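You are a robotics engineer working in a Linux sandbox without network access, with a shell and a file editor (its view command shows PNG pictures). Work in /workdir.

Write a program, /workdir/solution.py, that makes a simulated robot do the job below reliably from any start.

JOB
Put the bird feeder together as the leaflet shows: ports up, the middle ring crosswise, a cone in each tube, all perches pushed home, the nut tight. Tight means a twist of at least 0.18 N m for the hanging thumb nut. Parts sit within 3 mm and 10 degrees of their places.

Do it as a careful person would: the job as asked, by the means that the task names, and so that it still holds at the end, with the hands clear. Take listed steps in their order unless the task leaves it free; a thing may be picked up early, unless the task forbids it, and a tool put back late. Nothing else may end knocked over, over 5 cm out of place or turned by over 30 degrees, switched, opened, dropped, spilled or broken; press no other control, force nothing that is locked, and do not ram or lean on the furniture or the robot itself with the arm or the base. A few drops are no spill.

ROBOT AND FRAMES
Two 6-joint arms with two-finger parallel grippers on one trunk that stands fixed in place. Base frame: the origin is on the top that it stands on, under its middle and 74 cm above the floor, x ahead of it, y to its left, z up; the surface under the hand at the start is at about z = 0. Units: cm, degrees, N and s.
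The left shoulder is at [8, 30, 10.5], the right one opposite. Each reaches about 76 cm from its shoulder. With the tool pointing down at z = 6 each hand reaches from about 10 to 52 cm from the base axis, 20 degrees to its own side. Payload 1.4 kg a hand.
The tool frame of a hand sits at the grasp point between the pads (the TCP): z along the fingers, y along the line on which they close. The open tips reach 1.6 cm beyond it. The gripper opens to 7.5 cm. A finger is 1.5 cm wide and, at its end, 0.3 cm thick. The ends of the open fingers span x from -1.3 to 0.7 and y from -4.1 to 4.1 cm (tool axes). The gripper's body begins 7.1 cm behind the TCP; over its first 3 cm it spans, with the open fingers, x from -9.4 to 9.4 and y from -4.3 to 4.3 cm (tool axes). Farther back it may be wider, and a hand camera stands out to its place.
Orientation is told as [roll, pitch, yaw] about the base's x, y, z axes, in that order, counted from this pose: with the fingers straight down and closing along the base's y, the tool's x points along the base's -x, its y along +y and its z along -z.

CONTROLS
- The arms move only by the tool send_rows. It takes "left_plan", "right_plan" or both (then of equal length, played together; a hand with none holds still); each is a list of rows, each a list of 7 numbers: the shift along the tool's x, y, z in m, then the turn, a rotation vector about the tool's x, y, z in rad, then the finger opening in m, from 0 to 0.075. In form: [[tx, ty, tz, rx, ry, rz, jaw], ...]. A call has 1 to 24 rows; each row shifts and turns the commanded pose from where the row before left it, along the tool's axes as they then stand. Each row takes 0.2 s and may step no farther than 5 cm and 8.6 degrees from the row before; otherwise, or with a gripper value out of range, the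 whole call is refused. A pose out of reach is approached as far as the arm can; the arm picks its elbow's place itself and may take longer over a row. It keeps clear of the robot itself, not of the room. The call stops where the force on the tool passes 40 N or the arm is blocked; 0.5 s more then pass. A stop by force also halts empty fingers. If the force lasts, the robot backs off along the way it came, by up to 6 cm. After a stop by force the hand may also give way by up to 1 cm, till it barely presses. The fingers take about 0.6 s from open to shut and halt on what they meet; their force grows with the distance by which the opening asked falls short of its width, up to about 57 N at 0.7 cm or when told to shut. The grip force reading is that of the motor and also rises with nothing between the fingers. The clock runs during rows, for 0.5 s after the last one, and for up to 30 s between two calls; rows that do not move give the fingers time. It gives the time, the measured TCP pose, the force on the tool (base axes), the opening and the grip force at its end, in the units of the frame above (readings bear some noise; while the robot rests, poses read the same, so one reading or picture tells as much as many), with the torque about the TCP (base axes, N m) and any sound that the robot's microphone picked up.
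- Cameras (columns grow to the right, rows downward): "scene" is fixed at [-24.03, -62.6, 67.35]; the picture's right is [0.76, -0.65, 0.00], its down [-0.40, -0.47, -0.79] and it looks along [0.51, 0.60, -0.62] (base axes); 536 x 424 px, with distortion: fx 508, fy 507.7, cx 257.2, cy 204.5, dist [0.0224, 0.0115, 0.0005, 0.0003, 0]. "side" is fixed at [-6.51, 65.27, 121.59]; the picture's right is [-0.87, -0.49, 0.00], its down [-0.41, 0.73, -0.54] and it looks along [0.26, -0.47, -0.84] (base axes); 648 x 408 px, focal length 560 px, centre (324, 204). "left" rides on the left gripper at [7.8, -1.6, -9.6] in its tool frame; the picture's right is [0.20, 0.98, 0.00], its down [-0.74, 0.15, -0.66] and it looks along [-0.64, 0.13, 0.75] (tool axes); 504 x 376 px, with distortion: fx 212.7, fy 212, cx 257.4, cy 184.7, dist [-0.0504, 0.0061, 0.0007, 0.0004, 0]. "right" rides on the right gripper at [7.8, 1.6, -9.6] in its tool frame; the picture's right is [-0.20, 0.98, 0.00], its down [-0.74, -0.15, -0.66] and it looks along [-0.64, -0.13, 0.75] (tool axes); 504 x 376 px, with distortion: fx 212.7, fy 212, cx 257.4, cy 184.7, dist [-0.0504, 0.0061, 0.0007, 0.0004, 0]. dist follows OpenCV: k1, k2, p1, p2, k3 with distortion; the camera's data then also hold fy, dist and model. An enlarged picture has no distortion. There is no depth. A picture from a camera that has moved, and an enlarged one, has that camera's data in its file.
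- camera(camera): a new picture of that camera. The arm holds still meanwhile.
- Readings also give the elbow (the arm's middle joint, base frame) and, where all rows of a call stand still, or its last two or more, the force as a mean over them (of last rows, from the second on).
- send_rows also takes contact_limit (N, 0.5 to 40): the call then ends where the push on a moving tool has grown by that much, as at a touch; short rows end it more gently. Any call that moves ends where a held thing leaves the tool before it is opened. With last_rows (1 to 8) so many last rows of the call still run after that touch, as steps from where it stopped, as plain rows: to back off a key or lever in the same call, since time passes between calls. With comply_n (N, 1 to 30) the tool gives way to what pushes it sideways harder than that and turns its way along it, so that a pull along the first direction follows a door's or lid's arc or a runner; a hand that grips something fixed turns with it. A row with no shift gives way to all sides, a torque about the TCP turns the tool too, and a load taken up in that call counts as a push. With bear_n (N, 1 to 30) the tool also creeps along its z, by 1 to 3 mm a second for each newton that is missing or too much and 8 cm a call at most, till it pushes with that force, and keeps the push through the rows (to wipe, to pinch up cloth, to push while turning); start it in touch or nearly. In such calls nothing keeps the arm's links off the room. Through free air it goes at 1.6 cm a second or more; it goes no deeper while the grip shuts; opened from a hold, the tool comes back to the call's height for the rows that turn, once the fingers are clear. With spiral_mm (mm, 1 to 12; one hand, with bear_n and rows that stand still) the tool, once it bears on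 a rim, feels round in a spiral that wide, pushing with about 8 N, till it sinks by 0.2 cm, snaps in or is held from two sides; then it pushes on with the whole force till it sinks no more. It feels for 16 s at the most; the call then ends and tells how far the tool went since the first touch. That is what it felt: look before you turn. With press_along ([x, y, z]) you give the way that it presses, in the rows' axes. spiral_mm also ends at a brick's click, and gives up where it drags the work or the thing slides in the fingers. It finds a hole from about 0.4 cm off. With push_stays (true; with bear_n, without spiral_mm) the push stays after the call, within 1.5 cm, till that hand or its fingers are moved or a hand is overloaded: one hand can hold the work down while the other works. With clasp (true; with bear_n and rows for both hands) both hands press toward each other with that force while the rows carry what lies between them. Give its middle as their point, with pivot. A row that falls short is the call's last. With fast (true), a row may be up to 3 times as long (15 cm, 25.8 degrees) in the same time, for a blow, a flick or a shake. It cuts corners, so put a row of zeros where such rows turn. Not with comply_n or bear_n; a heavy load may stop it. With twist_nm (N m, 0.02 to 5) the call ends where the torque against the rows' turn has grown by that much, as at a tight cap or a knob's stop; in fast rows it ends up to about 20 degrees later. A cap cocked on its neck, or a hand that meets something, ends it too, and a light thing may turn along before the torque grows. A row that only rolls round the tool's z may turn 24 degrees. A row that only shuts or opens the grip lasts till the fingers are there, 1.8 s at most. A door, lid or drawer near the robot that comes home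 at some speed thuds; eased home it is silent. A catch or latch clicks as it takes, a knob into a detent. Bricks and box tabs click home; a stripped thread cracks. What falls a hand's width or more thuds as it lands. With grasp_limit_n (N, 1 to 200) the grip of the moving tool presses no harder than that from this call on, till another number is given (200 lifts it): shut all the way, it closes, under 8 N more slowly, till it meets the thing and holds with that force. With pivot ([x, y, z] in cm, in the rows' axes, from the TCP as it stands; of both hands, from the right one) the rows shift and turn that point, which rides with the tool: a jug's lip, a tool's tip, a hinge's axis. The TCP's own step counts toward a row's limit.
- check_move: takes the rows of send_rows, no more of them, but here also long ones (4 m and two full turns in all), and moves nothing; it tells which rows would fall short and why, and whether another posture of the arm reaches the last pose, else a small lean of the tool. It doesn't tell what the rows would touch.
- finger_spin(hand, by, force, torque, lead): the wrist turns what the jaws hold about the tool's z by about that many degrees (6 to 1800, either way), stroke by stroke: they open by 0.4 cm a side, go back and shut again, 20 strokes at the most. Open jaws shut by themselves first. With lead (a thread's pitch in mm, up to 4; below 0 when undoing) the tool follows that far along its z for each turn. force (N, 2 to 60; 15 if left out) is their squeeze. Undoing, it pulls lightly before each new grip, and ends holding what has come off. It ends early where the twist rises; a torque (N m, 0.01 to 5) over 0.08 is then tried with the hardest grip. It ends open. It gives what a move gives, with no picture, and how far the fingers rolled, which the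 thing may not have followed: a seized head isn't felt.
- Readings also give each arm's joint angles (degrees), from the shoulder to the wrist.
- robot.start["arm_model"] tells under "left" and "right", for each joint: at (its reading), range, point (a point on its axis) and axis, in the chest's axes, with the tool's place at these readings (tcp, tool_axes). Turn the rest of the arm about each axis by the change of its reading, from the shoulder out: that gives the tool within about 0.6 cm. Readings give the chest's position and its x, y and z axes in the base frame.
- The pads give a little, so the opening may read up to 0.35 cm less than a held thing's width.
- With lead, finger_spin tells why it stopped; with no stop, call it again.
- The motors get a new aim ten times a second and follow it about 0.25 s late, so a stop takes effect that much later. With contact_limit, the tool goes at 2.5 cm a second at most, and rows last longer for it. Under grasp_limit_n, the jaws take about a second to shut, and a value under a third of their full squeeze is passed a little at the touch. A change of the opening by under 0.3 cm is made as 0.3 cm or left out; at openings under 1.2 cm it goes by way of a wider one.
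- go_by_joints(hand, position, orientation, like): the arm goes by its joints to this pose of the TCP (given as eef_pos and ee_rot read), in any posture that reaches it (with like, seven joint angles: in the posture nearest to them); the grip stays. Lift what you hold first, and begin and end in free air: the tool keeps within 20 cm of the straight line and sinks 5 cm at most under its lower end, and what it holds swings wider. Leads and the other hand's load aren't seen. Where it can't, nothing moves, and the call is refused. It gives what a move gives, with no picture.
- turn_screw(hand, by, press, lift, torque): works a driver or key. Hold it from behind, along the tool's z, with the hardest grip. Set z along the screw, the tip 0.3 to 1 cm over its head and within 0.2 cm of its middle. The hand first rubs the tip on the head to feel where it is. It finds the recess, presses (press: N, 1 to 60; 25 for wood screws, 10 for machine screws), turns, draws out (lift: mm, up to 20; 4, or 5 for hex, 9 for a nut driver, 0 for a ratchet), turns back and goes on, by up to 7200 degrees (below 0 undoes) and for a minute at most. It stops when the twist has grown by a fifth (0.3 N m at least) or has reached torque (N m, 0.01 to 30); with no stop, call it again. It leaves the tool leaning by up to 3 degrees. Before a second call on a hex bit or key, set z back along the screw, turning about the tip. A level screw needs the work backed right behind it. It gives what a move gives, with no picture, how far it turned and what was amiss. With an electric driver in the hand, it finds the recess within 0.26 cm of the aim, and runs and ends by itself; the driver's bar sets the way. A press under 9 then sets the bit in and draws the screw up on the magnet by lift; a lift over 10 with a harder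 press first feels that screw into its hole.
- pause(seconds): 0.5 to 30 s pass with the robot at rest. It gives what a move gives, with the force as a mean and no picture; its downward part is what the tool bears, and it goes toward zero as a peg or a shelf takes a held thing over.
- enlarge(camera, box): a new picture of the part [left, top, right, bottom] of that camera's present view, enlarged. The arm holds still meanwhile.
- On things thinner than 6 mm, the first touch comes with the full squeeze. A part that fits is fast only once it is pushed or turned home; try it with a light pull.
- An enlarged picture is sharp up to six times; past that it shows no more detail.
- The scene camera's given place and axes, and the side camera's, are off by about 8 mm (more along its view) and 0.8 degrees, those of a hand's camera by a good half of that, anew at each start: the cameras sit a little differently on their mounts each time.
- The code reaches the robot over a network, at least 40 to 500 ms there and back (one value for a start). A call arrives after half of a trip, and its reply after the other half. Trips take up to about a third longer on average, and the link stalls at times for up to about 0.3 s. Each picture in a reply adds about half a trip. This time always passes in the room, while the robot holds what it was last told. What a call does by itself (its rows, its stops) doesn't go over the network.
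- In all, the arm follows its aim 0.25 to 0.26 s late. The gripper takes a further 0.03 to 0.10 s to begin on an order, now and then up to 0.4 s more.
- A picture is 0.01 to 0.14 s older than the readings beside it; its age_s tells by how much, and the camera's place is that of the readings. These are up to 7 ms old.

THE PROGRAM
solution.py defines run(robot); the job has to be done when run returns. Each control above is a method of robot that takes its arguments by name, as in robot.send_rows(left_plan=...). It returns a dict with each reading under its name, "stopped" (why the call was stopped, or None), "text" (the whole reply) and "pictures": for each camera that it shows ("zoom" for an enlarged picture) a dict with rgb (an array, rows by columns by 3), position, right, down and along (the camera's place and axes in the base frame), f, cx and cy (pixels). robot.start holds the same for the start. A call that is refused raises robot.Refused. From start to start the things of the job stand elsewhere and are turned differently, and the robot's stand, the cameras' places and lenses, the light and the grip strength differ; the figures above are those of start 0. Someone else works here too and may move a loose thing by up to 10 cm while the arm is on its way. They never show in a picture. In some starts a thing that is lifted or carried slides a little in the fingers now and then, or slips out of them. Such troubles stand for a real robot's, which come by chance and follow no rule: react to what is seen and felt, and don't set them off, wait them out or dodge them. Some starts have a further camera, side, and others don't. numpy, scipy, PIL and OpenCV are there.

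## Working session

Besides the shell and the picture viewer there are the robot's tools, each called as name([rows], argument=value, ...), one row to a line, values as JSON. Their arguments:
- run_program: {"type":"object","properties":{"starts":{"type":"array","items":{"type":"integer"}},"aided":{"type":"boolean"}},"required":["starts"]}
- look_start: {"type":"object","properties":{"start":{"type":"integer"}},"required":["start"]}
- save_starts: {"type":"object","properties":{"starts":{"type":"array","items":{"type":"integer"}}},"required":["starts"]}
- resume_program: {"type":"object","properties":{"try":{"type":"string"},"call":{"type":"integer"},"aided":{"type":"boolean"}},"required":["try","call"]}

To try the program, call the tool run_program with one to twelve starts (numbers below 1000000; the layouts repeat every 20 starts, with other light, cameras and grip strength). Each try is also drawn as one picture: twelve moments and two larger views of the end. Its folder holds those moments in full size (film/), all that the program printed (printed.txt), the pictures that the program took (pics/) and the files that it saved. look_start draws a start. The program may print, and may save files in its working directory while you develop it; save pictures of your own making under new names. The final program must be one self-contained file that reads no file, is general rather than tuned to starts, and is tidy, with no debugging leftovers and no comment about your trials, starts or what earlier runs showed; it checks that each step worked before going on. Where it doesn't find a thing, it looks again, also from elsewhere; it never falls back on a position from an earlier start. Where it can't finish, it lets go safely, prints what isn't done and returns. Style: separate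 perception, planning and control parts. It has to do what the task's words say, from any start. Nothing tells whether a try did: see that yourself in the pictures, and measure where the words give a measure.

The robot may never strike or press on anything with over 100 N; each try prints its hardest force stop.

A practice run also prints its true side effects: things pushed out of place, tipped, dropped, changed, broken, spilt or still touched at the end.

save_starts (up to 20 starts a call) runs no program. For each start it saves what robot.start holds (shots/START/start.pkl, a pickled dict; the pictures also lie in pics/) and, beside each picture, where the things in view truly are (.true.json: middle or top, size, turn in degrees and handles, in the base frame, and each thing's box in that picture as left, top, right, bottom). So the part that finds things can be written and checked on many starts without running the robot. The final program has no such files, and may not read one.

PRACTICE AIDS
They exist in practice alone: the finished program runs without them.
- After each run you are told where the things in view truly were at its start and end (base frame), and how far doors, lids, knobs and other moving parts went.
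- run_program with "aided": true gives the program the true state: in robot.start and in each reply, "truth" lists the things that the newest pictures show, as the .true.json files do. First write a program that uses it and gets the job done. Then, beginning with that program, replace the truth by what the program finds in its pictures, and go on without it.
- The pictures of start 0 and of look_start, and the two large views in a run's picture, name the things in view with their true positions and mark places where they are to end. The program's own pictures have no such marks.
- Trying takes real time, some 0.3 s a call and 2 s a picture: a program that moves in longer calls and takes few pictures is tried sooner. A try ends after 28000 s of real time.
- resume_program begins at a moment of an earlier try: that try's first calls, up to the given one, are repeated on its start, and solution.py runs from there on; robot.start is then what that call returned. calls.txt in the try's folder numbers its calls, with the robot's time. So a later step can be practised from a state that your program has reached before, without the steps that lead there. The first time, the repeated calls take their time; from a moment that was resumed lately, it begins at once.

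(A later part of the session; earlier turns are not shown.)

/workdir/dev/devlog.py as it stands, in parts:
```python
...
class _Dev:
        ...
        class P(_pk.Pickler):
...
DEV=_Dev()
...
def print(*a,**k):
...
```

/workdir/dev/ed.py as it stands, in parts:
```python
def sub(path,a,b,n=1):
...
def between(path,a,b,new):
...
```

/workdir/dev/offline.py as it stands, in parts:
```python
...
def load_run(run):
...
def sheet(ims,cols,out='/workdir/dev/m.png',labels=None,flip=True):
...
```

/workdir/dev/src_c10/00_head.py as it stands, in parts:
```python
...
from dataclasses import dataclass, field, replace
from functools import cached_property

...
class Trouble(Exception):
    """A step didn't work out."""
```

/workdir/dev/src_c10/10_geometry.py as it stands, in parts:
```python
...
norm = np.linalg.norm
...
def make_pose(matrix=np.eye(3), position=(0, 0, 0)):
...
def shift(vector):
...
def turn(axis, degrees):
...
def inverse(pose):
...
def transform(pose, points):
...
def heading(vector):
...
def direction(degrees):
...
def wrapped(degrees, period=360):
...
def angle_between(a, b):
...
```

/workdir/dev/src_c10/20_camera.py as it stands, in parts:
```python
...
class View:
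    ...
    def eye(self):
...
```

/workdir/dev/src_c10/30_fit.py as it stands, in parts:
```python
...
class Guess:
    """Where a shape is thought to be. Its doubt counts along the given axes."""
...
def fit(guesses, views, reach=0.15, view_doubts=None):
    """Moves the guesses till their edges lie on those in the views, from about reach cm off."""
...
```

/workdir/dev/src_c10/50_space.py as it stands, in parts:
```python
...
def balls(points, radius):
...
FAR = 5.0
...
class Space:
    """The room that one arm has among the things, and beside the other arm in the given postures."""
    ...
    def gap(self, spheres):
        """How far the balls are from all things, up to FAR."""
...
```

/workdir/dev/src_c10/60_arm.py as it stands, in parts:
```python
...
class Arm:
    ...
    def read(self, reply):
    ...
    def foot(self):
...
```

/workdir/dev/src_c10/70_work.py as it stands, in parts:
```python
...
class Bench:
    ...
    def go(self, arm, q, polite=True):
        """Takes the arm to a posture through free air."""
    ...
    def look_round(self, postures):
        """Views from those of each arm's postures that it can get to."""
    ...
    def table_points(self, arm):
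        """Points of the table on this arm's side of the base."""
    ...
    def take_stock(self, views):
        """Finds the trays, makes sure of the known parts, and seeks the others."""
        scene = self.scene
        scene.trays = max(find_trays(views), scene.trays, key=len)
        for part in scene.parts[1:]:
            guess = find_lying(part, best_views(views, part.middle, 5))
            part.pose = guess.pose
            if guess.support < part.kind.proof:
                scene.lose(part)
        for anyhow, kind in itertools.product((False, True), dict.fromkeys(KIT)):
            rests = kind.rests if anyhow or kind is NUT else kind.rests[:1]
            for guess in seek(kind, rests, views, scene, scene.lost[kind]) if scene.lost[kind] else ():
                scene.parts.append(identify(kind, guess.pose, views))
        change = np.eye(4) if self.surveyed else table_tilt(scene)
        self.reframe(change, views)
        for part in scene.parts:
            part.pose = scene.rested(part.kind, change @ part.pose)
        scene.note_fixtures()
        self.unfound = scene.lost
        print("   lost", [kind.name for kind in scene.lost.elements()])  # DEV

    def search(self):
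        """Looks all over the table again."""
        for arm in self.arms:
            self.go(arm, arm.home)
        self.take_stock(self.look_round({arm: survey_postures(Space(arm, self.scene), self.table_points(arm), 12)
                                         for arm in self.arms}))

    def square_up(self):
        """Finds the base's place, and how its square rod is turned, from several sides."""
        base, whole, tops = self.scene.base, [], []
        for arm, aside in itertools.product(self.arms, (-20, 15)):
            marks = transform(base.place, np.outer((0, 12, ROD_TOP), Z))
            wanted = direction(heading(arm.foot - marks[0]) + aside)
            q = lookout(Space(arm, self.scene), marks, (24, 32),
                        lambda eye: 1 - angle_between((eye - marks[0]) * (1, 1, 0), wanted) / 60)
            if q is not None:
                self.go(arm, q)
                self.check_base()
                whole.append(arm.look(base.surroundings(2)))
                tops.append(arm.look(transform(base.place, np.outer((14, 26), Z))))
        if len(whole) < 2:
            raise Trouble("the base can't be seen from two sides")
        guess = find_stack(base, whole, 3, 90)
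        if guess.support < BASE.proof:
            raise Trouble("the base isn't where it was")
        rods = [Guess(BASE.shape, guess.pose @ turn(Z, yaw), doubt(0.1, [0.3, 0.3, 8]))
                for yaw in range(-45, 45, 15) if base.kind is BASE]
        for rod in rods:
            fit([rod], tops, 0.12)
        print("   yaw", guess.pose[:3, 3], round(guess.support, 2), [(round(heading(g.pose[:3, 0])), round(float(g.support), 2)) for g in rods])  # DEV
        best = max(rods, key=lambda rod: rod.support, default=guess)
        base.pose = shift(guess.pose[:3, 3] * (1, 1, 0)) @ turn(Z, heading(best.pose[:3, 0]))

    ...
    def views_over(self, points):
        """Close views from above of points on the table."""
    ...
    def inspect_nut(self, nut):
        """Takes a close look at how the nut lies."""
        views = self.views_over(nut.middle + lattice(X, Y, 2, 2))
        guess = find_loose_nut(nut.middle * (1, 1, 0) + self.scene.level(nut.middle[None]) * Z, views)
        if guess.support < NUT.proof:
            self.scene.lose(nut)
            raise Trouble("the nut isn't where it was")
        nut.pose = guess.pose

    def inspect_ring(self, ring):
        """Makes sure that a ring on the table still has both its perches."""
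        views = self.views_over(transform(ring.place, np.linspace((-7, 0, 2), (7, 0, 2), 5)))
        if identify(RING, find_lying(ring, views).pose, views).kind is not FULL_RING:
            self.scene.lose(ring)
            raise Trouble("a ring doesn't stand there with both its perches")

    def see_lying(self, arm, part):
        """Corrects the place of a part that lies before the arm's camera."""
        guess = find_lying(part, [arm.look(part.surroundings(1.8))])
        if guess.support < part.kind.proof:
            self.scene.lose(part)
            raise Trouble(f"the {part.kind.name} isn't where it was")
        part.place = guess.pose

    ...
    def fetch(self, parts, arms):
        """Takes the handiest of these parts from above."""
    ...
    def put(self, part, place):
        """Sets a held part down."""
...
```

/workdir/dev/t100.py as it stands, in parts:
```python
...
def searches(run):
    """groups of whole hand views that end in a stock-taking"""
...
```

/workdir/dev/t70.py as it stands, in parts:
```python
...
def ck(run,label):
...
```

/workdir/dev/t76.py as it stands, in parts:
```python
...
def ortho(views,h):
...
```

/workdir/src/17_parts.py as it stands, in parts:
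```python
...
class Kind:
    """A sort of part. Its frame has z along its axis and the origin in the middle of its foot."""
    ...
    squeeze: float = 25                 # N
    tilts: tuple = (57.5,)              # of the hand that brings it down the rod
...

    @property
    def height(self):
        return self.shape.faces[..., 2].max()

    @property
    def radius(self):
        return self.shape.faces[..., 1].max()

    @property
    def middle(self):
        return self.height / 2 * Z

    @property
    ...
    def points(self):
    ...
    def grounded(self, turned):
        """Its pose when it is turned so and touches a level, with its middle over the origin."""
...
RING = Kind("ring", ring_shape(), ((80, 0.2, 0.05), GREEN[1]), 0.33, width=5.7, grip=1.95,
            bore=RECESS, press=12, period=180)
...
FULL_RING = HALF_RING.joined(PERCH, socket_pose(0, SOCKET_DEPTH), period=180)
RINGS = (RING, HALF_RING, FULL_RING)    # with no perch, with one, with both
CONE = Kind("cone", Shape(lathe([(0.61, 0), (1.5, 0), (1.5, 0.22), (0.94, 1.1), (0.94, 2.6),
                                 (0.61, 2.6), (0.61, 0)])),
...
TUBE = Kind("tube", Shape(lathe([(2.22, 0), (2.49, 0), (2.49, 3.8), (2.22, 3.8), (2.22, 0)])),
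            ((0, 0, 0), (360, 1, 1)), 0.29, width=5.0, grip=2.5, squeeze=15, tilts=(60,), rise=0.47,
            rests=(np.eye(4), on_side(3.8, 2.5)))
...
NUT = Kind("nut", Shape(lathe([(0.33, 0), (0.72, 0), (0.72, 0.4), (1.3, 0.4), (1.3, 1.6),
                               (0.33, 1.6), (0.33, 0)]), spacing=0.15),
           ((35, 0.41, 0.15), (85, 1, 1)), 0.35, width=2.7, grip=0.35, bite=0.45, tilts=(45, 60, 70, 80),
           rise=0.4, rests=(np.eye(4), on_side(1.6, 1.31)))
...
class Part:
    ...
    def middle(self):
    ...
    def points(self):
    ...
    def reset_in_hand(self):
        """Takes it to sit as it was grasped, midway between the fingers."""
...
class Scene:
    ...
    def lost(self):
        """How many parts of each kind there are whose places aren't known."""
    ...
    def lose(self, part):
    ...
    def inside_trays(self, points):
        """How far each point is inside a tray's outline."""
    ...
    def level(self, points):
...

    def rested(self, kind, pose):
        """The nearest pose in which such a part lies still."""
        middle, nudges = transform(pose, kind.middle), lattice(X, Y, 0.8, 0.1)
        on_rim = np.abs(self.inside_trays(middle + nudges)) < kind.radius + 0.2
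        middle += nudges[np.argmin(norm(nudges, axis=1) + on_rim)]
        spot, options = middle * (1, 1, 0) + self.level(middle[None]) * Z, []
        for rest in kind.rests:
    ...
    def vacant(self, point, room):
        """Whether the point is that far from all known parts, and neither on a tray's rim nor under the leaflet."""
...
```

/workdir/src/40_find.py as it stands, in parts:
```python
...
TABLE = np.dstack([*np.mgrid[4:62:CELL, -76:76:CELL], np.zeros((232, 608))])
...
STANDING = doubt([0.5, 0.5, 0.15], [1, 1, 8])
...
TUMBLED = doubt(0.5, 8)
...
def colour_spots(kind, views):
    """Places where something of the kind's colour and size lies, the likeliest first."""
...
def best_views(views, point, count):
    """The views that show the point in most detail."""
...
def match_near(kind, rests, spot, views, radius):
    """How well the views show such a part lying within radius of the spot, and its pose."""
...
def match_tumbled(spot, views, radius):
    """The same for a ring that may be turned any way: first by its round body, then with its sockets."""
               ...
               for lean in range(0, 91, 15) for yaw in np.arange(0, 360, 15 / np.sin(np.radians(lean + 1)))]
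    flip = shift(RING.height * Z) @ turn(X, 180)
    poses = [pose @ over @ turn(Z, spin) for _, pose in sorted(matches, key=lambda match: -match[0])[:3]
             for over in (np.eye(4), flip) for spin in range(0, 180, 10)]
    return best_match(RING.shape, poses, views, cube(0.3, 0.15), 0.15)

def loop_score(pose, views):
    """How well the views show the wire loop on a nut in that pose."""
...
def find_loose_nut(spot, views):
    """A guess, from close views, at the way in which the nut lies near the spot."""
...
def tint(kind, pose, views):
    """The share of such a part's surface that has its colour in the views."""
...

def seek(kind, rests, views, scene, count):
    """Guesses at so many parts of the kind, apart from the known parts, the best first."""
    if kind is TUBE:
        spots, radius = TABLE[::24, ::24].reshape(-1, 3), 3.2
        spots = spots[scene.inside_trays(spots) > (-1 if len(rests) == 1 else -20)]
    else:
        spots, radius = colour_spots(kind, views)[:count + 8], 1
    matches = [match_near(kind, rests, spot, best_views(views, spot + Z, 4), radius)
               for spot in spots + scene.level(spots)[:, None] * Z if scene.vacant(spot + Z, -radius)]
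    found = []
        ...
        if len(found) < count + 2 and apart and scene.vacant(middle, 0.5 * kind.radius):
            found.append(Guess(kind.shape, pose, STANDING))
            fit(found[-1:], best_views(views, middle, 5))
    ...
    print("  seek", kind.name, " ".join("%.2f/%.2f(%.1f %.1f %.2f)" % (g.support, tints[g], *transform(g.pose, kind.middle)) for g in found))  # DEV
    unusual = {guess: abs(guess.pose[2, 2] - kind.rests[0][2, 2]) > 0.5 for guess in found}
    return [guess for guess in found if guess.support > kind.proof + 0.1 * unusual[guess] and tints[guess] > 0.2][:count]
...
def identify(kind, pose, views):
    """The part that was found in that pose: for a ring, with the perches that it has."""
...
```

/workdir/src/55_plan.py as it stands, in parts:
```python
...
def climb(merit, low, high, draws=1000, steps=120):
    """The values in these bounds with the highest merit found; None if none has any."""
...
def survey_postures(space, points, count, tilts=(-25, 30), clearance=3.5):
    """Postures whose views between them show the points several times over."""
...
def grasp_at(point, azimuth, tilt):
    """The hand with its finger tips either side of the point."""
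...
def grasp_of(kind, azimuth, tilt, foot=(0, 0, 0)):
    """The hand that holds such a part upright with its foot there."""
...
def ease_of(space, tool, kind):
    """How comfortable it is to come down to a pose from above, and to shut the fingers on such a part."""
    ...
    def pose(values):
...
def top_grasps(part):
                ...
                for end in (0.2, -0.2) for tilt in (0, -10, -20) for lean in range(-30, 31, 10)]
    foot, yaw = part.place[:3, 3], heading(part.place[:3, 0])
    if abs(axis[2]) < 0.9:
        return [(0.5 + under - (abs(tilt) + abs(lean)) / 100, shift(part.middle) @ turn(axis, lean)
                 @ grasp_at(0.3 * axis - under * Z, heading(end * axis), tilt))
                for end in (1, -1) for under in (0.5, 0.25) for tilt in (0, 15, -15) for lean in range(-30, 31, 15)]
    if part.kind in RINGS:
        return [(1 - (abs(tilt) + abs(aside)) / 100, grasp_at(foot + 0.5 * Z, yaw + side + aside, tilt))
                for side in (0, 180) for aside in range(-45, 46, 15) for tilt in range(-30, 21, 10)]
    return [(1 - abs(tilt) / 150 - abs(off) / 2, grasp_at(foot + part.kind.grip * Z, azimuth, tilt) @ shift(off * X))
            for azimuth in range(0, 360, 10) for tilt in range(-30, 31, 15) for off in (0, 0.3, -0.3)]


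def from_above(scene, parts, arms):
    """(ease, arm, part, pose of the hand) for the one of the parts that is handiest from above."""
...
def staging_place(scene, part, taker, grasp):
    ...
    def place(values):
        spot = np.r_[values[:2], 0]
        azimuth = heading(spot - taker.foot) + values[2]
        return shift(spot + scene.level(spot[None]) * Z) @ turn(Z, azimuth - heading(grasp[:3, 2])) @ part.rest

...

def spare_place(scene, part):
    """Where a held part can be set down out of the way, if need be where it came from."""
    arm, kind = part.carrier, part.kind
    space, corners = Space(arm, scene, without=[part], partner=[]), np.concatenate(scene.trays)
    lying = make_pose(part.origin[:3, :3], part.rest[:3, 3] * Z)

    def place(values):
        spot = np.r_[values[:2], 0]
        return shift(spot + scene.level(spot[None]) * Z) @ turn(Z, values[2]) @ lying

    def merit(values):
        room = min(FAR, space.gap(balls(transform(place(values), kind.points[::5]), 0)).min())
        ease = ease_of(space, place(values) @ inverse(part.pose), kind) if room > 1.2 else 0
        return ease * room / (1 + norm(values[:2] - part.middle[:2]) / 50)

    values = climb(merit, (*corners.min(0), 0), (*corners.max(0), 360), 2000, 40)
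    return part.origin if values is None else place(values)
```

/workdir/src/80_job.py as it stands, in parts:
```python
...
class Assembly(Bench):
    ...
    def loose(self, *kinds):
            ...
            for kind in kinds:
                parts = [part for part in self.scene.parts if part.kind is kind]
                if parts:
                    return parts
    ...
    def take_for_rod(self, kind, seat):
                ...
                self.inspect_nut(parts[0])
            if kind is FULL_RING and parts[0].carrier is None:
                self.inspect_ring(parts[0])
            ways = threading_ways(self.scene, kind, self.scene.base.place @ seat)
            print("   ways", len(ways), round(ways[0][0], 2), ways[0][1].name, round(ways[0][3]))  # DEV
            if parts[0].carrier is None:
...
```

```bash
cd /workdir/dev; PYTHONPATH=. python3 - <<'E'
from ed import *
sub('40','''def seek(kind, rests, views, scene, count):
    """Guesses at so many parts of the kind, apart from the known parts, the best first."""
    if kind is TUBE:
        spots, radius = TABLE[::24, ::24].reshape(-1, 3), 3.2
        spots = spots[scene.inside_trays(spots) > (-1 if len(rests) == 1 else -20)]
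    else:
        spots, radius = colour_spots(kind, views)[:count + 8], 1
    matches = [match_near(kind, rests, spot, best_views(views, spot + Z, 4), radius)
''','''def seek(kind, anyhow, views, scene):
    """Guesses at the lost parts of the kind, the best first: at those that lie as usual, or anyhow."""
    count, tumbled = scene.lost[kind], anyhow and kind is RING
    rests = kind.rests if anyhow or kind is NUT else kind.rests[:1]
    if kind is TUBE:
        spots, radius = TABLE[::24, ::24].reshape(-1, 3), 3.2
        spots = spots[scene.inside_trays(spots) > (-20 if anyhow else -1)]
    else:
        spots, radius = colour_spots(kind, views)[:count + 8], np.clip(0.85 * kind.radius, 1, 2.4)
    matcher = match_tumbled if tumbled else partial(match_near, kind, rests)
    matches = [matcher(spot, best_views(views, spot + Z, 4), radius)
''')
sub('40','Guess(kind.shape, pose, STANDING))','Guess(kind.shape, pose, TUMBLED if tumbled else STANDING))')
sub('40','unusual = {guess: abs(guess.pose[2, 2] - kind.rests[0][2, 2]) > 0.5 for guess in found}','unusual = {guess: abs(guess.pose[2, 2] - rests[0][2, 2]) > 0.5 and not tumbled for guess in found}')
sub('00','import cached_property','import cached_property, partial')
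sub('40','''def loop_score(pose, views):''','''def find_ring(spot, views):
    """A guess, from close views, at the way in which a ring lies near the spot."""
    guess = Guess(RING.shape, match_tumbled(spot, views, 3.5)[1], TUMBLED)
    for reach in (0.2, 0.1):
        fit([guess], views, reach)
    print("   ring", transform(guess.pose, RING.middle), guess.pose[:3, 2], guess.pose[:3, 0], "%.2f/%.2f" % (guess.support, tint(RING, guess.pose, views)))  # DEV
    return guess


def loop_score(pose, views):''')
sub('70','''            rests = kind.rests if anyhow or kind is NUT else kind.rests[:1]
            for guess in seek(kind, rests, views, scene, scene.lost[kind]) if scene.lost[kind] else ():
''','''            for guess in seek(kind, anyhow, views, scene) if scene.lost[kind] else ():
''')
sub('17','''    @property
    def rest(self):
''','''    @property
    def tumbled(self):
        """Whether it is a loose ring that doesn't stand on its foot."""
        return self.kind in RINGS and self.carrier is None and self.pose[2, 2] < 0.985

    @property
    def rest(self):
''')
sub('17','''        """The nearest pose in which such a part lies still."""
''','''        """The nearest pose in which such a part lies still."""
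        if Part(kind, pose).tumbled:
            return pose
''')
between('70','    def search(self):','    def square_up(self):','''    def search(self):
        """Looks all over the table again, and stands up any ring that has tumbled."""
        known = [part for part in self.scene.parts if not part.tumbled]
        for arm in self.arms:
            self.go(arm, arm.home)
        self.take_stock(self.look_round({arm: survey_postures(Space(arm, self.scene), self.table_points(arm), 12)
                                         for arm in self.arms}))
        for ring in [part for part in self.scene.parts if part.kind in RINGS and part not in known]:
            for turns_left in (3, 2, 1, 0):
                if self.inspect_ring(ring) and ring.tumbled and turns_left and from_above(self.scene, [ring], self.arms)[0]:
                    self.put(self.fetch([ring], self.arms), spare_place(self.scene, ring))
                else:
                    break

''')
between('70','    def inspect_ring(self, ring):','    def see_lying(','''    def inspect_ring(self, ring):
        """Takes a close look at how a ring lies and which perches it has; tells whether it is there."""
        views = self.views_over(transform(ring.place, np.linspace((-7, 0, 2), (7, 0, 2), 5)))
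        guess = find_ring(self.scene.under(ring.middle), views)
        if guess.support < RING.proof + 0.05:
            self.scene.lose(ring)
            return False
        seen = identify(RING, guess.pose, views)
        ring.kind, ring.pose = seen.kind, self.scene.rested(seen.kind, seen.pose)
        return True

''')
sub('70','find_loose_nut(nut.middle * (1, 1, 0) + self.scene.level(nut.middle[None]) * Z, views)','find_loose_nut(self.scene.under(nut.middle), views)')
sub('17','''    def rested(self, kind, pose):''','''    def under(self, point):
        """The spot of the table or tray under the point."""
        return np.r_[point[:2], self.level(point[None])]

    def rested(self, kind, pose):''')
sub('17','spot, options = middle * (1, 1, 0) + self.level(middle[None]) * Z, []','spot, options = self.under(middle), []')
sub('80','''            if kind is FULL_RING and parts[0].carrier is None:
                self.inspect_ring(parts[0])
''','''            if kind is FULL_RING and parts[0].carrier is None:
                if not self.inspect_ring(parts[0]) or parts[0].kind is not kind or parts[0].tumbled:
                    raise Trouble("a ring doesn't stand there with both its perches")
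''')
sub('80','if part.kind is kind]\n                if parts:','if part.kind is kind and not part.tumbled]\n                if parts:')
sub('55','''    foot, yaw = part.place[:3, 3], heading(part.place[:3, 0])
''','''    foot, yaw = part.place[:3, 3], heading(part.place[:3, 0])
    if part.tumbled:                    # the fingers stay above its sockets or, if it lies upside down, beside them
        if axis[2] > -0.3:
            grasps = [grasp_of(RING, aside, tilt) @ shift(0.3 * Z)
                      for aside in range(0, 360, 6) for tilt in range(-30, 91, 15)]
        else:
            grasps = [RING_FLIP @ grasp_at(1.2 * Z, side + aside, tilt)
                      for side in (0, 180) for aside in range(-45, 46, 15) for tilt in (-30, 55)]
        return [(1 - abs(tool[2, 1]) - abs(tool[2, 0] - 0.5) / 3, tool)
                for tool in part.place @ grasps if abs(tool[2, 1]) < 0.3]
''')
sub('55','''        spot = np.r_[values[:2], 0]
        azimuth = heading(spot - taker.foot) + values[2]
        return shift(spot + scene.level(spot[None]) * Z) @ turn''','''        spot = scene.under(values)
        azimuth = heading(spot - taker.foot) + values[2]
        return shift(spot) @ turn''')
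s=open('/workdir/src/55_plan.py').read(); i=s.index('def spare_place(')
open('/workdir/src/55_plan.py','w').write(s[:i]+'''def spare_place(scene, part):
    """Where a held part can be set down out of the way, if need be where it came from.

    A ring that had tumbled goes down as nearly upright as may be, so that it settles on its foot.
    """
    arm, kind = part.carrier, part.kind
    space, corners = Space(arm, scene, without=[part], partner=[]), np.concatenate(scene.trays)
    lying = np.eye(4) if kind in RINGS else make_pose(part.origin[:3, :3])
    closing, most_lean = part.pose[1, :3], 90 * Part(kind, part.origin).tumbled

    def place(x, y, yaw, lean=0):
        return shift(scene.under(np.array([x, y]))) @ turn(Z, yaw) @ kind.grounded(lying @ turn(closing, lean))

    def merit(values):
        room = min(FAR, space.gap(balls(transform(place(*values[:3]), kind.points[::5]), 0)).min())
        ease = ease_of(space, place(*values) @ inverse(part.pose), kind) if room > 1.2 else 0
        return ease * room / (1 + norm(values[:2] - part.middle[:2]) / 50 + (values[3] / 15) ** 2)

    values = climb(merit, (*corners.min(0), 0, -most_lean), (*corners.max(0), 360, most_lean), 2000 + 40 * most_lean, 40)
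    return part.origin if values is None else place(*values)
''')
sub('40','''    flip = shift(RING.height * Z) @ turn(X, 180)
''','')
sub('40','(np.eye(4), flip)','(np.eye(4), RING_FLIP)')
sub('17','''CONE = Kind(''','''RING_FLIP = shift(RING.height * Z) @ turn(X, 180)
CONE = Kind(''')
E
cat ed.py; python3 lint.py
cat > t102.py <<'E'
# generic ring finder on logged inspect_ring close-ups
from offline import *
for f in sorted(glob.glob('/workdir/runs/030_start*'))[:12]:
    L=load_run(f); V=L['views']; n=0
    for r in L['fits']:
        if len(r['views'])==2 and len(r['poses'])==1:
            W=[V[i] for i,*_ in r['views']]; P=r['poses'][0]
            T=[t for t in W[1].truth or [] if 'ring' in t['name'] and norm((t['centre']-P[:3,3])[:2])<2 and t['centre'][2]<2.5]
            if T and P[2,3]<1 and W[0].h==W[1].h and W[0].focal[0]>230:
                t0=time.time(); g=find_ring(P[:3,3]*(1,1,0)+(1.5,-1,T[0]['centre'][2]-1.5),W); e=inverse(P)@g.pose
                print(f[-3:],r['call'],'%.2f'%r['support'][0],e[:3,3],'tilt %.1f yaw %.0f'%(angle_between(g.pose[:3,2],Z),wrapped(heading(e[:3,0]),180)),RINGS.index(identify(RING,g.pose,W).kind),'%.0fs'%(time.time()-t0))
E
timeout 560 python3 t102.py | grep -v 'perch?' | paste - - | cut -c1-190
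```

```text
def sub(path,a,b,n=1):
    import glob; path=glob.glob('/workdir/src/'+path+'*')[0] if '/' not in path else path
    s=open(path).read(); assert a in s,(path,a); open(path,'w').write(s.replace(a,b,n))
def between(path,a,b,new):
    import glob; path=glob.glob('/workdir/src/'+path+'*')[0] if '/' not in path else path
    s=open(path).read(); i=s.index(a); j=s.index(b,i) if b else len(s); open(path,'w').write(s[:i]+new+s[j:])
unused []
   ring [33.59  2.01  1.63] [-0.01  0.01  1.  ] [ 0.24  0.97 -0.01] 0.60/0.64	106 500 0.65 [ 0.02  0.05 -0.03] tilt 0.8 yaw -1 2 2s
   ring [35.21 -3.91  1.52] [-0.    0.01  1.  ] [ 0.11  0.99 -0.01] 0.55/0.75	106 834 0.59 [-0.05  0.    0.02] tilt 0.5 yaw -0 2 2s
   ring [37.7   4.69  1.63] [ 0. -0.  1.] [-0.98  0.2   0.  ] 0.64/0.64	109 320 0.67 [-0.01  0.01  0.01] tilt 0.3 yaw -1 2 2s
   ring [39.14  4.91  1.65] [0.01 0.   1.  ] [-1.    0.08  0.01] 0.70/0.62	109 638 0.69 [ 0.02  0.01 -0.02] tilt 0.4 yaw -1 2 2s
   ring [36.4  17.58  1.99] [0.01 0.   1.  ] [ 0.92  0.4  -0.01] 0.71/0.90	109 944 0.69 [-0.02 -0.01 -0.05] tilt 0.4 yaw -1 2 2s
   ring [36.83  7.12  1.59] [-0.01  0.   -1.  ] [ 1.   -0.02 -0.01] 0.52/0.56	110 304 0.66 [-0.    0.01  2.97] tilt 179.4 yaw 3 2 2s
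   ring [37.85  4.05  1.61] [0.01 0.01 1.  ] [-0.63  0.77 -0.  ] 0.60/0.64	110 644 0.60 [-0.01  0.03  0.02] tilt 0.7 yaw -1 2 2s
   ring [42.76  5.38  1.54] [-0.  0.  1.] [ 0.64  0.77 -0.  ] 0.63/0.58	110 1142 0.63 [ 0.01  0.01 -0.  ] tilt 0.2 yaw -1 2 2s
   ring [38.26  3.77  1.71] [-0.01 -0.   -1.  ] [ 0.9  -0.43 -0.01] 0.56/0.65	111 308 0.64 [0.01 0.01 3.03] tilt 179.3 yaw -0 2 2s
   ring [38.65 30.92  1.93] [0.01 0.01 1.  ] [ 0.99  0.16 -0.01] 0.60/0.93	111 627 0.55 [-0.12 -0.03  0.06] tilt 0.8 yaw -1 2 2s
   ring [24.77  3.88  1.72] [0. 0. 1.] [ 0.97  0.25 -0.  ] 0.67/0.57	111 1119 0.65 [-0.   -0.01 -0.02] tilt 0.2 yaw -0 2 2s
   ring [43.89 30.1   1.55] [-0.   -0.01  1.  ] [-0.76  0.65  0.01] 0.62/0.61	113 513 0.44 [-0.19  0.27  0.2 ] tilt 0.8 yaw -1 2 2s
   ring [48.41 25.09  1.43] [-0.02 -0.01  1.  ] [-0.05  1.    0.  ] 0.62/0.57	113 1000 0.51 [-0.03  0.14 -0.2 ] tilt 1.0 yaw 0 2 2s
   ring [31.57 55.2   1.77] [-0.   -0.01  1.  ] [0.76 0.65 0.01] 0.46/0.83	113 1323 0.52 [ 0.03 -0.01 -0.06] tilt 0.7 yaw -6 2 2s
   ring [40.54  6.69  1.53] [-0.    0.01  1.  ] [ 0.88  0.47 -0.  ] 0.66/0.55	115 362 0.62 [ 0.   -0.02 -0.03] tilt 0.6 yaw -0 1 2s
   ring [41.26  4.54  1.56] [ 0. -0.  1.] [0.64 0.77 0.  ] 0.70/0.57	115 631 0.73 [-0.    0.02 -0.01] tilt 0.1 yaw -1 2 2s
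   ring [40.97  4.    1.5 ] [-0.   -0.01  1.  ] [0.65 0.76 0.01] 0.68/0.57	115 835 0.70 [0.01 0.01 0.01] tilt 0.4 yaw -1 2 2s
   ring [36.94  6.86  1.64] [0.   0.01 1.  ] [-0.91  0.42 -0.  ] 0.67/0.64	115 1333 0.69 [0.   0.03 0.04] tilt 0.4 yaw -1 2 3s
   ring [38.71  8.06  1.63] [ 0.   -0.01  1.  ] [ 1.   -0.05 -0.  ] 0.64/0.63	116 304 0.62 [-0.05  0.01  0.04] tilt 0.5 yaw -1 2 3s
   ring [38.31  8.09  1.56] [0. 0. 1.] [-0.98  0.2  -0.  ] 0.66/0.63	116 633 0.66 [ 0.01 -0.02  0.03] tilt 0.2 yaw -1 2 3s
   ring [42.08  8.65  1.6 ] [0. 0. 1.] [-0.93  0.38  0.  ] 0.65/0.64	116 931 0.68 [0.01 0.01 0.04] tilt 0.2 yaw -1 2 3s
   ring [39.26  8.    1.22] [-0.02 -0.   -1.  ] [ 1.    0.01 -0.02] 0.50/0.64	118 320 0.58 [ 0.01 -0.    3.02] tilt 178.7 yaw -5 2 3s
   ring [37.65  7.58  1.18] [0.01 0.   1.  ] [ 1.    0.03 -0.01] 0.56/0.68	118 659 0.63 [ 0.01  0.01 -0.02] tilt 0.3 yaw -1 2 3s
   ring [41.2   2.58  1.09] [-0.   -0.01  1.  ] [0.24 0.97 0.01] 0.58/0.72	118 1001 0.64 [-0.02  0.01 -0.03] tilt 0.4 yaw -0 2 3s
   ring [47.34  8.89  1.66] [-0.  0.  1.] [ 0.67  0.74 -0.  ] 0.68/0.71	120 508 0.55 [ 0.11 -0.01 -0.03] tilt 0.2 yaw -0 2 3s
   ring [35.72 27.96  1.9 ] [-0.   -0.01  1.  ] [-0.36  0.93  0.01] 0.67/0.94	120 893 0.68 [-0.02  0.01 -0.03] tilt 0.4 yaw 0 2 3s
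   ring [23.91  2.88  1.38] [-0.01 -0.    1.  ] [0.87 0.48 0.01] 0.58/0.68	121 389 0.60 [ 0.01 -0.01 -0.03] tilt 0.4 yaw -0 2 3s
   ring [16.77  1.91  1.42] [-0.   -0.01  1.  ] [-0.29  0.96  0.01] 0.63/0.60	121 722 0.65 [ 0.01 -0.01 -0.02] tilt 0.4 yaw -1 2 3s
   ring [16.47 -0.34  1.84] [ 0.   -0.01  1.  ] [-0.31  0.95  0.01] 0.60/0.65	121 914 0.61 [ 0.01  0.02 -0.  ] tilt 0.5 yaw -0 2 3s
   ring [22.57  1.94  1.43] [-0.01  0.    1.  ] [0.8 0.6 0. ] 0.62/0.63	121 1249 0.62 [-0.01  0.01 -0.02] tilt 0.6 yaw -0 2 3s
   ring [33.7   3.76  1.56] [0.   0.01 1.  ] [ 1.   -0.05  0.  ] 0.63/0.67	122 344 0.65 [ 0.01 -0.02  0.  ] tilt 0.4 yaw -1 2 3s
   ring [34.18  4.68  1.54] [-0. -0.  1.] [-0.97  0.24  0.  ] 0.63/0.59	122 851 0.62 [ 0.01 -0.01  0.  ] tilt 0.2 yaw -1 2 3s
   ring [41.13 -0.31  1.66] [ 0. -0.  1.] [0.25 0.97 0.  ] 0.50/0.57	122 1217 0.55 [0.02 0.01 0.04] tilt 0.2 yaw -1 2 3s
```

```bash
cd /workdir/dev; PYTHONPATH=. python3 - <<'E'
from ed import *
between('40','def find_ring(','def loop_score','''def find_ring(spot, views):
    """A guess, from close views, at the way in which a ring lies near the spot."""
    _, pose = match_tumbled(spot, views, 3.5)
    guesses = [Guess(RING.shape, pose @ over @ turn(Z, spin), TUMBLED)
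               for over in (np.eye(4), RING_FLIP) for spin in (-5, 0, 5)]
    for guess, reach in itertools.product(guesses, (0.2, 0.1)):
        fit([guess], views, reach)
    for g in guesses: print("   ring", transform(g.pose, RING.middle), g.pose[:3, 2], g.pose[:3, 0], "%.2f" % g.support)  # DEV
    return max(guesses, key=lambda guess: guess.support + 0.015 * guess.pose[2, 2])


''')
E
timeout 570 python3 t102.py | grep -v 'perch?' | awk '/^   ring/{printf "%s ",$NF;next}{print}'
```

```text
0.61 0.60 0.58 0.48 0.57 0.57 106 500 0.65 [ 0.02  0.05 -0.04] tilt 0.8 yaw -1 2 3s
0.47 0.55 0.55 0.43 0.44 0.43 106 834 0.59 [-0.05  0.    0.02] tilt 0.5 yaw -0 2 3s
0.64 0.64 0.64 0.50 0.56 0.56 109 320 0.67 [-0.01  0.01  0.01] tilt 0.3 yaw -1 2 3s
0.57 0.70 0.70 0.58 0.58 0.48 109 638 0.69 [ 0.02  0.01 -0.02] tilt 0.4 yaw -1 2 3s
0.71 0.71 0.71 0.58 0.56 0.55 109 944 0.69 [-0.02 -0.01 -0.05] tilt 0.4 yaw -1 2 3s
0.48 0.52 0.50 0.65 0.65 0.62 110 304 0.66 [ 0.01 -0.01 -0.04] tilt 0.4 yaw -1 2 3s
0.50 0.60 0.60 0.52 0.51 0.52 110 644 0.60 [-0.01  0.03  0.02] tilt 0.7 yaw -1 2 3s
0.63 0.63 0.63 0.51 0.51 0.49 110 1142 0.63 [ 0.01  0.01 -0.  ] tilt 0.2 yaw -1 2 3s
0.56 0.56 0.51 0.54 0.62 0.62 111 308 0.64 [ 0.01 -0.02  0.  ] tilt 0.5 yaw -1 2 3s
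0.60 0.60 0.59 0.54 0.52 0.50 111 627 0.55 [-0.12 -0.02  0.07] tilt 0.8 yaw -1 2 3s
0.55 0.67 0.67 0.58 0.60 0.50 111 1119 0.65 [-0.   -0.01 -0.02] tilt 0.2 yaw -0 2 3s
0.49 0.62 0.46 0.41 0.46 0.42 113 513 0.44 [-0.19  0.27  0.2 ] tilt 0.8 yaw -1 2 3s
0.62 0.62 0.62 0.50 0.43 0.40 113 1000 0.51 [-0.03  0.14 -0.2 ] tilt 1.0 yaw 0 2 3s
0.42 0.46 0.50 0.43 0.41 0.38 113 1323 0.52 [ 0.01 -0.02 -0.03] tilt 0.1 yaw -1 2 3s
0.66 0.66 0.66 0.56 0.56 0.56 115 362 0.62 [ 0.   -0.02 -0.03] tilt 0.6 yaw -0 1 3s
0.70 0.70 0.70 0.61 0.62 0.56 115 631 0.73 [-0.    0.02 -0.01] tilt 0.1 yaw -1 2 3s
0.68 0.68 0.68 0.50 0.58 0.58 115 835 0.70 [0.01 0.01 0.01] tilt 0.4 yaw -1 2 3s
0.67 0.67 0.58 0.52 0.58 0.58 115 1333 0.69 [0.   0.03 0.04] tilt 0.4 yaw -1 2 4s
0.64 0.64 0.64 0.52 0.52 0.52 116 304 0.62 [-0.05  0.01  0.04] tilt 0.5 yaw -1 2 3s
0.66 0.66 0.66 0.51 0.55 0.55 116 633 0.66 [ 0.01 -0.02  0.03] tilt 0.2 yaw -1 2 3s
0.63 0.65 0.57 0.53 0.58 0.58 116 931 0.68 [0.01 0.01 0.04] tilt 0.2 yaw -1 2 3s
0.55 0.50 0.48 0.52 0.60 0.60 118 320 0.58 [-0.01  0.    0.01] tilt 0.1 yaw -1 2 3s
0.49 0.56 0.56 0.52 0.53 0.48 118 659 0.63 [ 0.01  0.01 -0.02] tilt 0.3 yaw -1 2 3s
0.45 0.58 0.59 0.49 0.47 0.47 118 1001 0.64 [-0.02  0.01 -0.04] tilt 0.4 yaw 0 2 4s
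0.68 0.68 0.68 0.45 0.57 0.57 120 508 0.55 [ 0.11 -0.01 -0.03] tilt 0.2 yaw -0 2 4s
0.55 0.67 0.66 0.56 0.56 0.52 120 893 0.68 [-0.02  0.01 -0.03] tilt 0.4 yaw 0 2 4s
0.58 0.58 0.58 0.50 0.48 0.48 121 389 0.60 [ 0.01 -0.01 -0.03] tilt 0.5 yaw -0 2 3s
0.63 0.63 0.63 0.54 0.57 0.57 121 722 0.65 [ 0.01 -0.01 -0.02] tilt 0.4 yaw -1 2 4s
0.60 0.60 0.50 0.50 0.52 0.52 121 914 0.61 [ 0.01  0.02 -0.  ] tilt 0.5 yaw -0 2 4s
0.62 0.62 0.51 0.49 0.49 0.53 121 1249 0.62 [-0.01  0.01 -0.02] tilt 0.6 yaw -0 2 3s
0.63 0.63 0.63 0.57 0.56 0.56 122 344 0.65 [ 0.01 -0.02  0.  ] tilt 0.3 yaw -1 2 3s
0.63 0.63 0.62 0.47 0.47 0.54 122 851 0.62 [ 0.01 -0.01  0.  ] tilt 0.2 yaw -1 2 3s
0.50 0.50 0.50 0.42 0.42 0.42 122 1217 0.55 [0.02 0.01 0.04] tilt 0.2 yaw -1 2 3s
```

```bash
cd /workdir/dev; cat > t103.py <<'E'
# grasp + righting plans for tumbled rings at random spots
from t70 import *
import sol
rng=np.random.default_rng(int(sys.argv[1])); sol.print=lambda *a,**k:None
job=ck('030_start120','step2'); sc=job.scene; ring=[p for p in sc.parts if p.kind is RING][1]
for n in range(int(sys.argv[2])):
    kind=RINGS[n%3]; mode=['side','side','lean','flip'][n%4]
    while True:
        T=turn(Z,rng.uniform(0,360))@{'side':turn(X,90)@turn(Z,rng.uniform(-1,1)*(32,15,15)[n%3]),'lean':turn(X,rng.uniform(15,60))@turn(Z,rng.uniform(-30,30)),'flip':turn(X,180)}[mode]
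        ring.kind,ring.carrier=kind,None; ring.pose=shift(sc.under(rng.uniform((18,5),(46,42))))@kind.grounded(T)
        if Space(job.arms[0],sc,without=[ring]).gap(balls(ring.points,0)).min()>.3 and sc.vacant(ring.middle,1): break
    t0=time.time(); ease,arm,_,tool=from_above(sc,[ring],job.arms); out=f'{mode} {n%3} {ring.middle} ax {ring.pose[:3,2]} ease {ease:.2f}'
    if ease:
        ring.origin,ring.taken_by,ring.carrier=ring.pose,tool,arm; ring.reset_in_hand()
        P=spare_place(sc,ring); T=P@inverse(ring.pose)
        out+=f' {arm.name} tilt {angle_between(-ring.pose[:3,2],Z):.0f} -> lean {angle_between(P[:3,2],Z):.0f} at {P[:3,3]} ease {ease_of(Space(arm,sc,without=[ring],partner=[]),T,kind):.2f} y.z {T[2,1]:.2f}'
    print(out,'%.0fs'%(time.time()-t0),flush=True)
E
timeout 500 python3 t103.py 0 36
```

```text
(no output)
```

```bash
cd /workdir/dev; timeout 200 python3 -u t103.py 0 36
```

```text
(no output)
```

```bash
cd /workdir/dev; sed -i 's/ and sc.vacant(ring.middle,1)//' t103.py; timeout 280 python3 -u t103.py 0 36
```

```text
side 0 [40.84  5.1   2.85] ax [-0.62  0.78  0.  ] ease 0.32 right tilt 75 -> lean 17 at [ 47.84 -10.11   0.77] ease 0.99 y.z 0.00 8s
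side 1 [24.46  6.92  2.86] ax [0.86 0.52 0.  ] ease 0.63 left tilt 75 -> lean 17 at [46.72  5.29  0.8 ] ease 1.00 y.z -0.00 8s
lean 2 [35.62 39.3   3.14] ax [ 0.5  -0.16  0.85] ease 0.83 left tilt 30 -> lean 2 at [21.53  8.    0.1 ] ease 0.86 y.z 0.00 8s
flip 0 [32.82 34.07  1.9 ] ax [-0. -0. -1.] ease 0.10 left tilt 125 -> lean 75 at [ 43.5  -10.6    3.29] ease 0.76 y.z 0.00 5s
side 1 [30.4  39.45  3.25] ax [-0.95 -0.32  0.  ] ease 0.00 0s
side 2 [41.56  7.47  2.86] ax [-1.   -0.05  0.  ] ease 0.00 0s
lean 0 [41.75 10.38  2.97] ax [-0.16 -0.62  0.77] ease 0.74 left tilt 45 -> lean 1 at [45.17  5.41  0.05] ease 1.00 y.z -0.00 10s
flip 1 [26.85 11.76  1.5 ] ax [-0. -0. -1.] ease 0.07 left tilt 125 -> lean 82 at [46.79  2.63  3.38] ease 1.00 y.z 0.00 5s
side 2 [38.01 11.18  2.84] ax [-0.77 -0.64  0.  ] ease 0.62 left tilt 90 -> lean 30 at [48.41  4.45  1.39] ease 1.00 y.z -0.00 6s
side 0 [36.83 12.22  2.84] ax [-0.14 -0.99  0.  ] ease 0.80 left tilt 90 -> lean 30 at [43.59  5.63  1.41] ease 1.00 y.z -0.00 8s
lean 1 [32.   32.53  3.58] ax [-0.4   0.75  0.53] ease 0.78 left tilt 45 -> lean 0 at [23.3   8.21  0.01] ease 0.96 y.z 0.00 7s
flip 2 [43.63  9.71  1.5 ] ax [-0. -0. -1.] ease 0.62 right tilt 150 -> lean 72 at [46.99 -2.34  7.35] ease 0.98 y.z 0.00 6s
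side 0 [31.9  11.05  2.84] ax [ 0.45 -0.9   0.  ] ease 0.41 left tilt 90 -> lean 31 at [46.55  1.39  1.46] ease 1.00 y.z 0.00 8s
side 1 [32.21 34.22  3.24] ax [-0.89  0.46  0.  ] ease 0.21 left tilt 60 -> lean 7 at [46.98  8.6   0.35] ease 1.00 y.z -0.00 7s
lean 2 [42.57  8.21  2.86] ax [-0.02 -0.6   0.8 ] ease 0.69 left tilt 45 -> lean 1 at [21.91  8.17  0.04] ease 0.90 y.z -0.00 7s
flip 0 [32.1  32.88  1.9 ] ax [-0. -0. -1.] ease 0.77 left tilt 150 -> lean 180 at [32.1  32.88  3.4 ] ease 0.81 y.z 0.00 3s
side 1 [37.15 35.48  3.25] ax [0.46 0.89 0.  ] ease 0.16 left tilt 90 -> lean 30 at [46.24 -8.92  1.36] ease 0.97 y.z 0.00 7s
side 2 [33.93 35.56  3.25] ax [-0.6 -0.8  0. ] ease 0.00 0s
lean 0 [43.17  8.18  2.99] ax [ 0.6  -0.24  0.76] ease 0.68 left tilt 60 -> lean 4 at [46.93 -9.31  0.2 ] ease 1.00 y.z -0.00 9s
flip 1 [20.03  5.66  1.5 ] ax [-0. -0. -1.] ease 0.26 left tilt 125 -> lean 81 at [46.21 -3.27  3.9 ] ease 1.00 y.z 0.00 4s
side 2 [30.66 19.6   3.24] ax [-0.48  0.88  0.  ] ease 0.00 0s
side 0 [20.32 18.05  3.25] ax [ 0.99 -0.11  0.  ] ease 0.37 left tilt 90 -> lean 30 at [45.83 -7.24  1.4 ] ease 0.99 y.z -0.00 8s
lean 1 [44.46 11.02  2.25] ax [-0.04  0.29  0.96] ease 0.84 left tilt 0 -> lean 1 at [19.22  7.04  0.07] ease 0.70 y.z 0.00 10s
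flip 2 [41.04 11.63  1.5 ] ax [-0. -0. -1.] ease 0.21 right tilt 125 -> lean 69 at [49.76 -7.06  8.04] ease 1.00 y.z -0.00 5s
side 0 [29.59 27.73  3.24] ax [-0.88  0.47  0.  ] ease 0.00 0s
side 1 [25.23 10.78  2.86] ax [-0.19  0.98  0.  ] ease 0.13 right tilt 90 -> lean 37 at [43.43 -8.68  1.85] ease 1.00 y.z -0.00 6s
lean 2 [43.05  6.79  2.38] ax [-0.15 -0.35  0.92] ease 0.80 left tilt 30 -> lean 6 at [41.88  8.8   0.31] ease 1.00 y.z 0.00 9s
flip 0 [23.36  9.35  1.5 ] ax [ 0. -0. -1.] ease 1.00 left tilt 150 -> lean 89 at [46.71 -1.91  4.03] ease 1.00 y.z -0.00 5s
side 1 [33.43 12.1   2.85] ax [-0.04  1.    0.  ] ease 0.67 left tilt 75 -> lean 17 at [47.02  2.39  0.78] ease 0.98 y.z -0.00 7s
side 2 [35.85 30.    3.25] ax [0.77 0.64 0.  ] ease 0.76 left tilt 90 -> lean 30 at [45.93  4.85  1.38] ease 1.00 y.z 0.00 7s
lean 0 [38.23 10.46  2.93] ax [-0.45 -0.42  0.79] ease 0.87 left tilt 30 -> lean 2 at [19.07  7.2   0.1 ] ease 0.71 y.z -0.00 9s
flip 1 [22.76 10.54  1.5 ] ax [-0.  0. -1.] ease 0.78 left tilt 150 -> lean 69 at [46.62 -3.91  7.97] ease 1.00 y.z 0.00 6s
side 2 [40.6   5.84  2.85] ax [ 0.69 -0.72  0.  ] ease 0.48 right tilt 60 -> lean 4 at [47.84 -5.38  0.18] ease 0.97 y.z -0.00 6s
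side 0 [36.6  29.43  3.24] ax [-0.44 -0.9   0.  ] ease 0.19 left tilt 90 -> lean 30 at [47.12  5.48  1.4 ] ease 0.99 y.z 0.00 7s
lean 1 [34.48  9.83  3.05] ax [ 0.38 -0.64  0.67] ease 0.76 left tilt 60 -> lean 4 at [47.57  3.08  0.2 ] ease 1.00 y.z -0.00 9s
flip 2 [40.11 11.93  1.5 ] ax [-0. -0. -1.] ease 0.24 right tilt 150 -> lean 67 at [45.99 -4.69  8.25] ease 1.00 y.z 0.00 6s
```

```bash
cd /workdir/dev; PYTHONPATH=. python3 - <<'E'
from ed import *
sub('55','''            grasps = [grasp_of(RING, aside, tilt) @ shift(0.3 * Z)
                      for aside in range(0, 360, 6) for tilt in range(-30, 91, 15)]
''','''            grasps = [grasp_at(2.1 * Z + 0.3 * np.sign(tilt) * direction(aside), aside, tilt)
                      for aside in range(0, 360, 6) for tilt in range(-45, 91, 15)]
''')
sub('55','(values[3] / 15) ** 2','(values[3] / 35) ** 4')
E
sed -i "s/mode=\['side','side','lean','flip'\]\[n%4\]/mode='side'/; s/rng.uniform((18,5),(46,42))/rng.uniform((16,12),(46,46))/" t103.py; timeout 280 python3 -u t103.py 1 24
```

```text
side 0 [30.56 45.35  2.85] ax [ 0.96 -0.29  0.  ] ease 0.77 left tilt 90 -> lean 29 at [44.88  4.77  1.36] ease 0.96 y.z 0.00 6s
side 1 [20.82 44.98  2.85] ax [-0.24 -0.97  0.  ] ease 0.40 left tilt 45 -> lean 16 at [18.36  5.55  0.77] ease 0.61 y.z -0.00 5s
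side 2 [27.16 28.22  3.25] ax [0.76 0.65 0.  ] ease 0.09 left tilt 90 -> lean 31 at [45.33  1.54  1.46] ease 1.00 y.z -0.00 4s
side 0 [39.48 20.54  3.25] ax [-0.77 -0.64  0.  ] ease 0.25 left tilt 60 -> lean 6 at [44.78  5.37  0.27] ease 1.00 y.z 0.00 6s
side 1 [31.88 32.79  3.25] ax [ 0.46 -0.89  0.  ] ease 0.73 left tilt 90 -> lean 29 at [45.83  5.41  1.35] ease 1.00 y.z 0.00 5s
side 2 [20.76 44.37  2.84] ax [ 0.21 -0.98  0.  ] ease 0.74 left tilt 75 -> lean 18 at [17.43  4.    0.83] ease 0.54 y.z -0.00 5s
side 0 [29.53 44.55  2.85] ax [ 0.28 -0.96  0.  ] ease 0.77 left tilt 90 -> lean 29 at [45.44  6.51  1.36] ease 0.96 y.z -0.00 6s
side 1 [44.16 12.77  2.85] ax [-0.28 -0.96  0.  ] ease 0.73 left tilt 75 -> lean 25 at [20.11  8.32  1.17] ease 0.77 y.z -0.00 5s
side 2 [17.97 44.79  2.84] ax [-0.88  0.48  0.  ] ease 0.80 left tilt 90 -> lean 32 at [ 42.87 -11.33   1.49] ease 0.90 y.z -0.00 5s
side 0 [28.73 31.57  3.25] ax [0.99 0.17 0.  ] ease 0.28 left tilt 90 -> lean 29 at [46.66 -8.71  1.34] ease 1.00 y.z 0.00 6s
side 1 [35.47 31.89  3.25] ax [-0.69  0.73  0.  ] ease 0.62 left tilt 75 -> lean 19 at [47.63  4.78  0.9 ] ease 1.00 y.z 0.00 5s
side 2 [45.51 12.09  2.85] ax [ 0.4  -0.92  0.  ] ease 0.70 right tilt 60 -> lean 4 at [46.81 -6.49  0.2 ] ease 1.00 y.z -0.00 5s
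side 0 [30.37 30.4   3.24] ax [ 0.94 -0.33  0.  ] ease 0.06 left tilt 90 -> lean 29 at [45.98  3.56  1.38] ease 1.00 y.z -0.00 5s
side 1 [19.68 44.84  2.85] ax [ 0.96 -0.29  0.  ] ease 0.74 left tilt 90 -> lean 30 at [47.2   1.86  1.38] ease 1.00 y.z -0.00 5s
side 2 [40.37 45.3   2.85] ax [-0.93  0.36  0.  ] ease 0.41 left tilt 60 -> lean 15 at [19.03  7.19  0.71] ease 0.69 y.z 0.00 5s
side 0 [34.8  39.3   3.25] ax [-0.97  0.25  0.  ] ease 0.50 left tilt 45 -> lean 18 at [46.05  6.15  0.85] ease 0.99 y.z 0.00 5s
side 1 [37.59 31.55  3.26] ax [-0.4  -0.92  0.  ] ease 0.37 left tilt 75 -> lean 21 at [44.06  5.95  0.98] ease 1.00 y.z -0.00 5s
side 2 [39.73 45.95  2.86] ax [ 0.98 -0.2   0.  ] ease 0.69 left tilt 90 -> lean 29 at [45.36  3.53  1.36] ease 0.98 y.z 0.00 4s
side 0 [34.1  33.76  3.26] ax [ 0.74 -0.67  0.  ] ease 0.37 left tilt 90 -> lean 29 at [45.23  5.23  1.39] ease 1.00 y.z 0.00 5s
side 1 [40.13 21.7   3.25] ax [0.42 0.91 0.  ] ease 0.11 left tilt 90 -> lean 30 at [18.76  7.11  1.36] ease 0.63 y.z -0.00 5s
side 2 [43.4  45.05  2.85] ax [ 0.78 -0.63  0.  ] ease 0.42 left tilt 90 -> lean 29 at [45.29  3.65  1.33] ease 0.93 y.z 0.00 5s
side 0 [28.74 36.45  3.25] ax [1.   0.09 0.  ] ease 0.82 left tilt 90 -> lean 29 at [45.98  3.53  1.31] ease 1.00 y.z -0.00 5s
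side 1 [29.06 21.65  3.25] ax [-0.85 -0.53  0.  ] ease 0.00 0s
side 2 [36.2  34.27  3.24] ax [-0.62  0.79  0.  ] ease 0.84 left tilt 75 -> lean 27 at [45.28  0.65  1.28] ease 1.00 y.z -0.00 5s
```

```bash
cd /workdir/dev; cat > t104.py <<'E'
from t100 import *
from t76 import ortho
ims=[]
for run in ('027_start82','030_start115'):
    S=searches(run); print([c for c,_ in S]); c,V=S[0 if '82' in run else -1]
    print({(tuple(t['centre']),t['yaw']) for v in V for t in v.truth or [] if 'perch' in t['name'] and t['centre'][2]<1.5})
    ims.append(ortho(V,.6))
sheet(ims,1)
E
python3 t104.py
```

```text
[521]
{((38.0, -3.4, 0.9), -101.0), ((22.3, -21.1, 0.4), 70.0)}
[534, 828, 1181, 1754, 1877, 1998, 2213, 2331]
{((31.2, 4.5, 0.4), 147.0), ((31.5, 27.1, 1.4), -45.0)}
```

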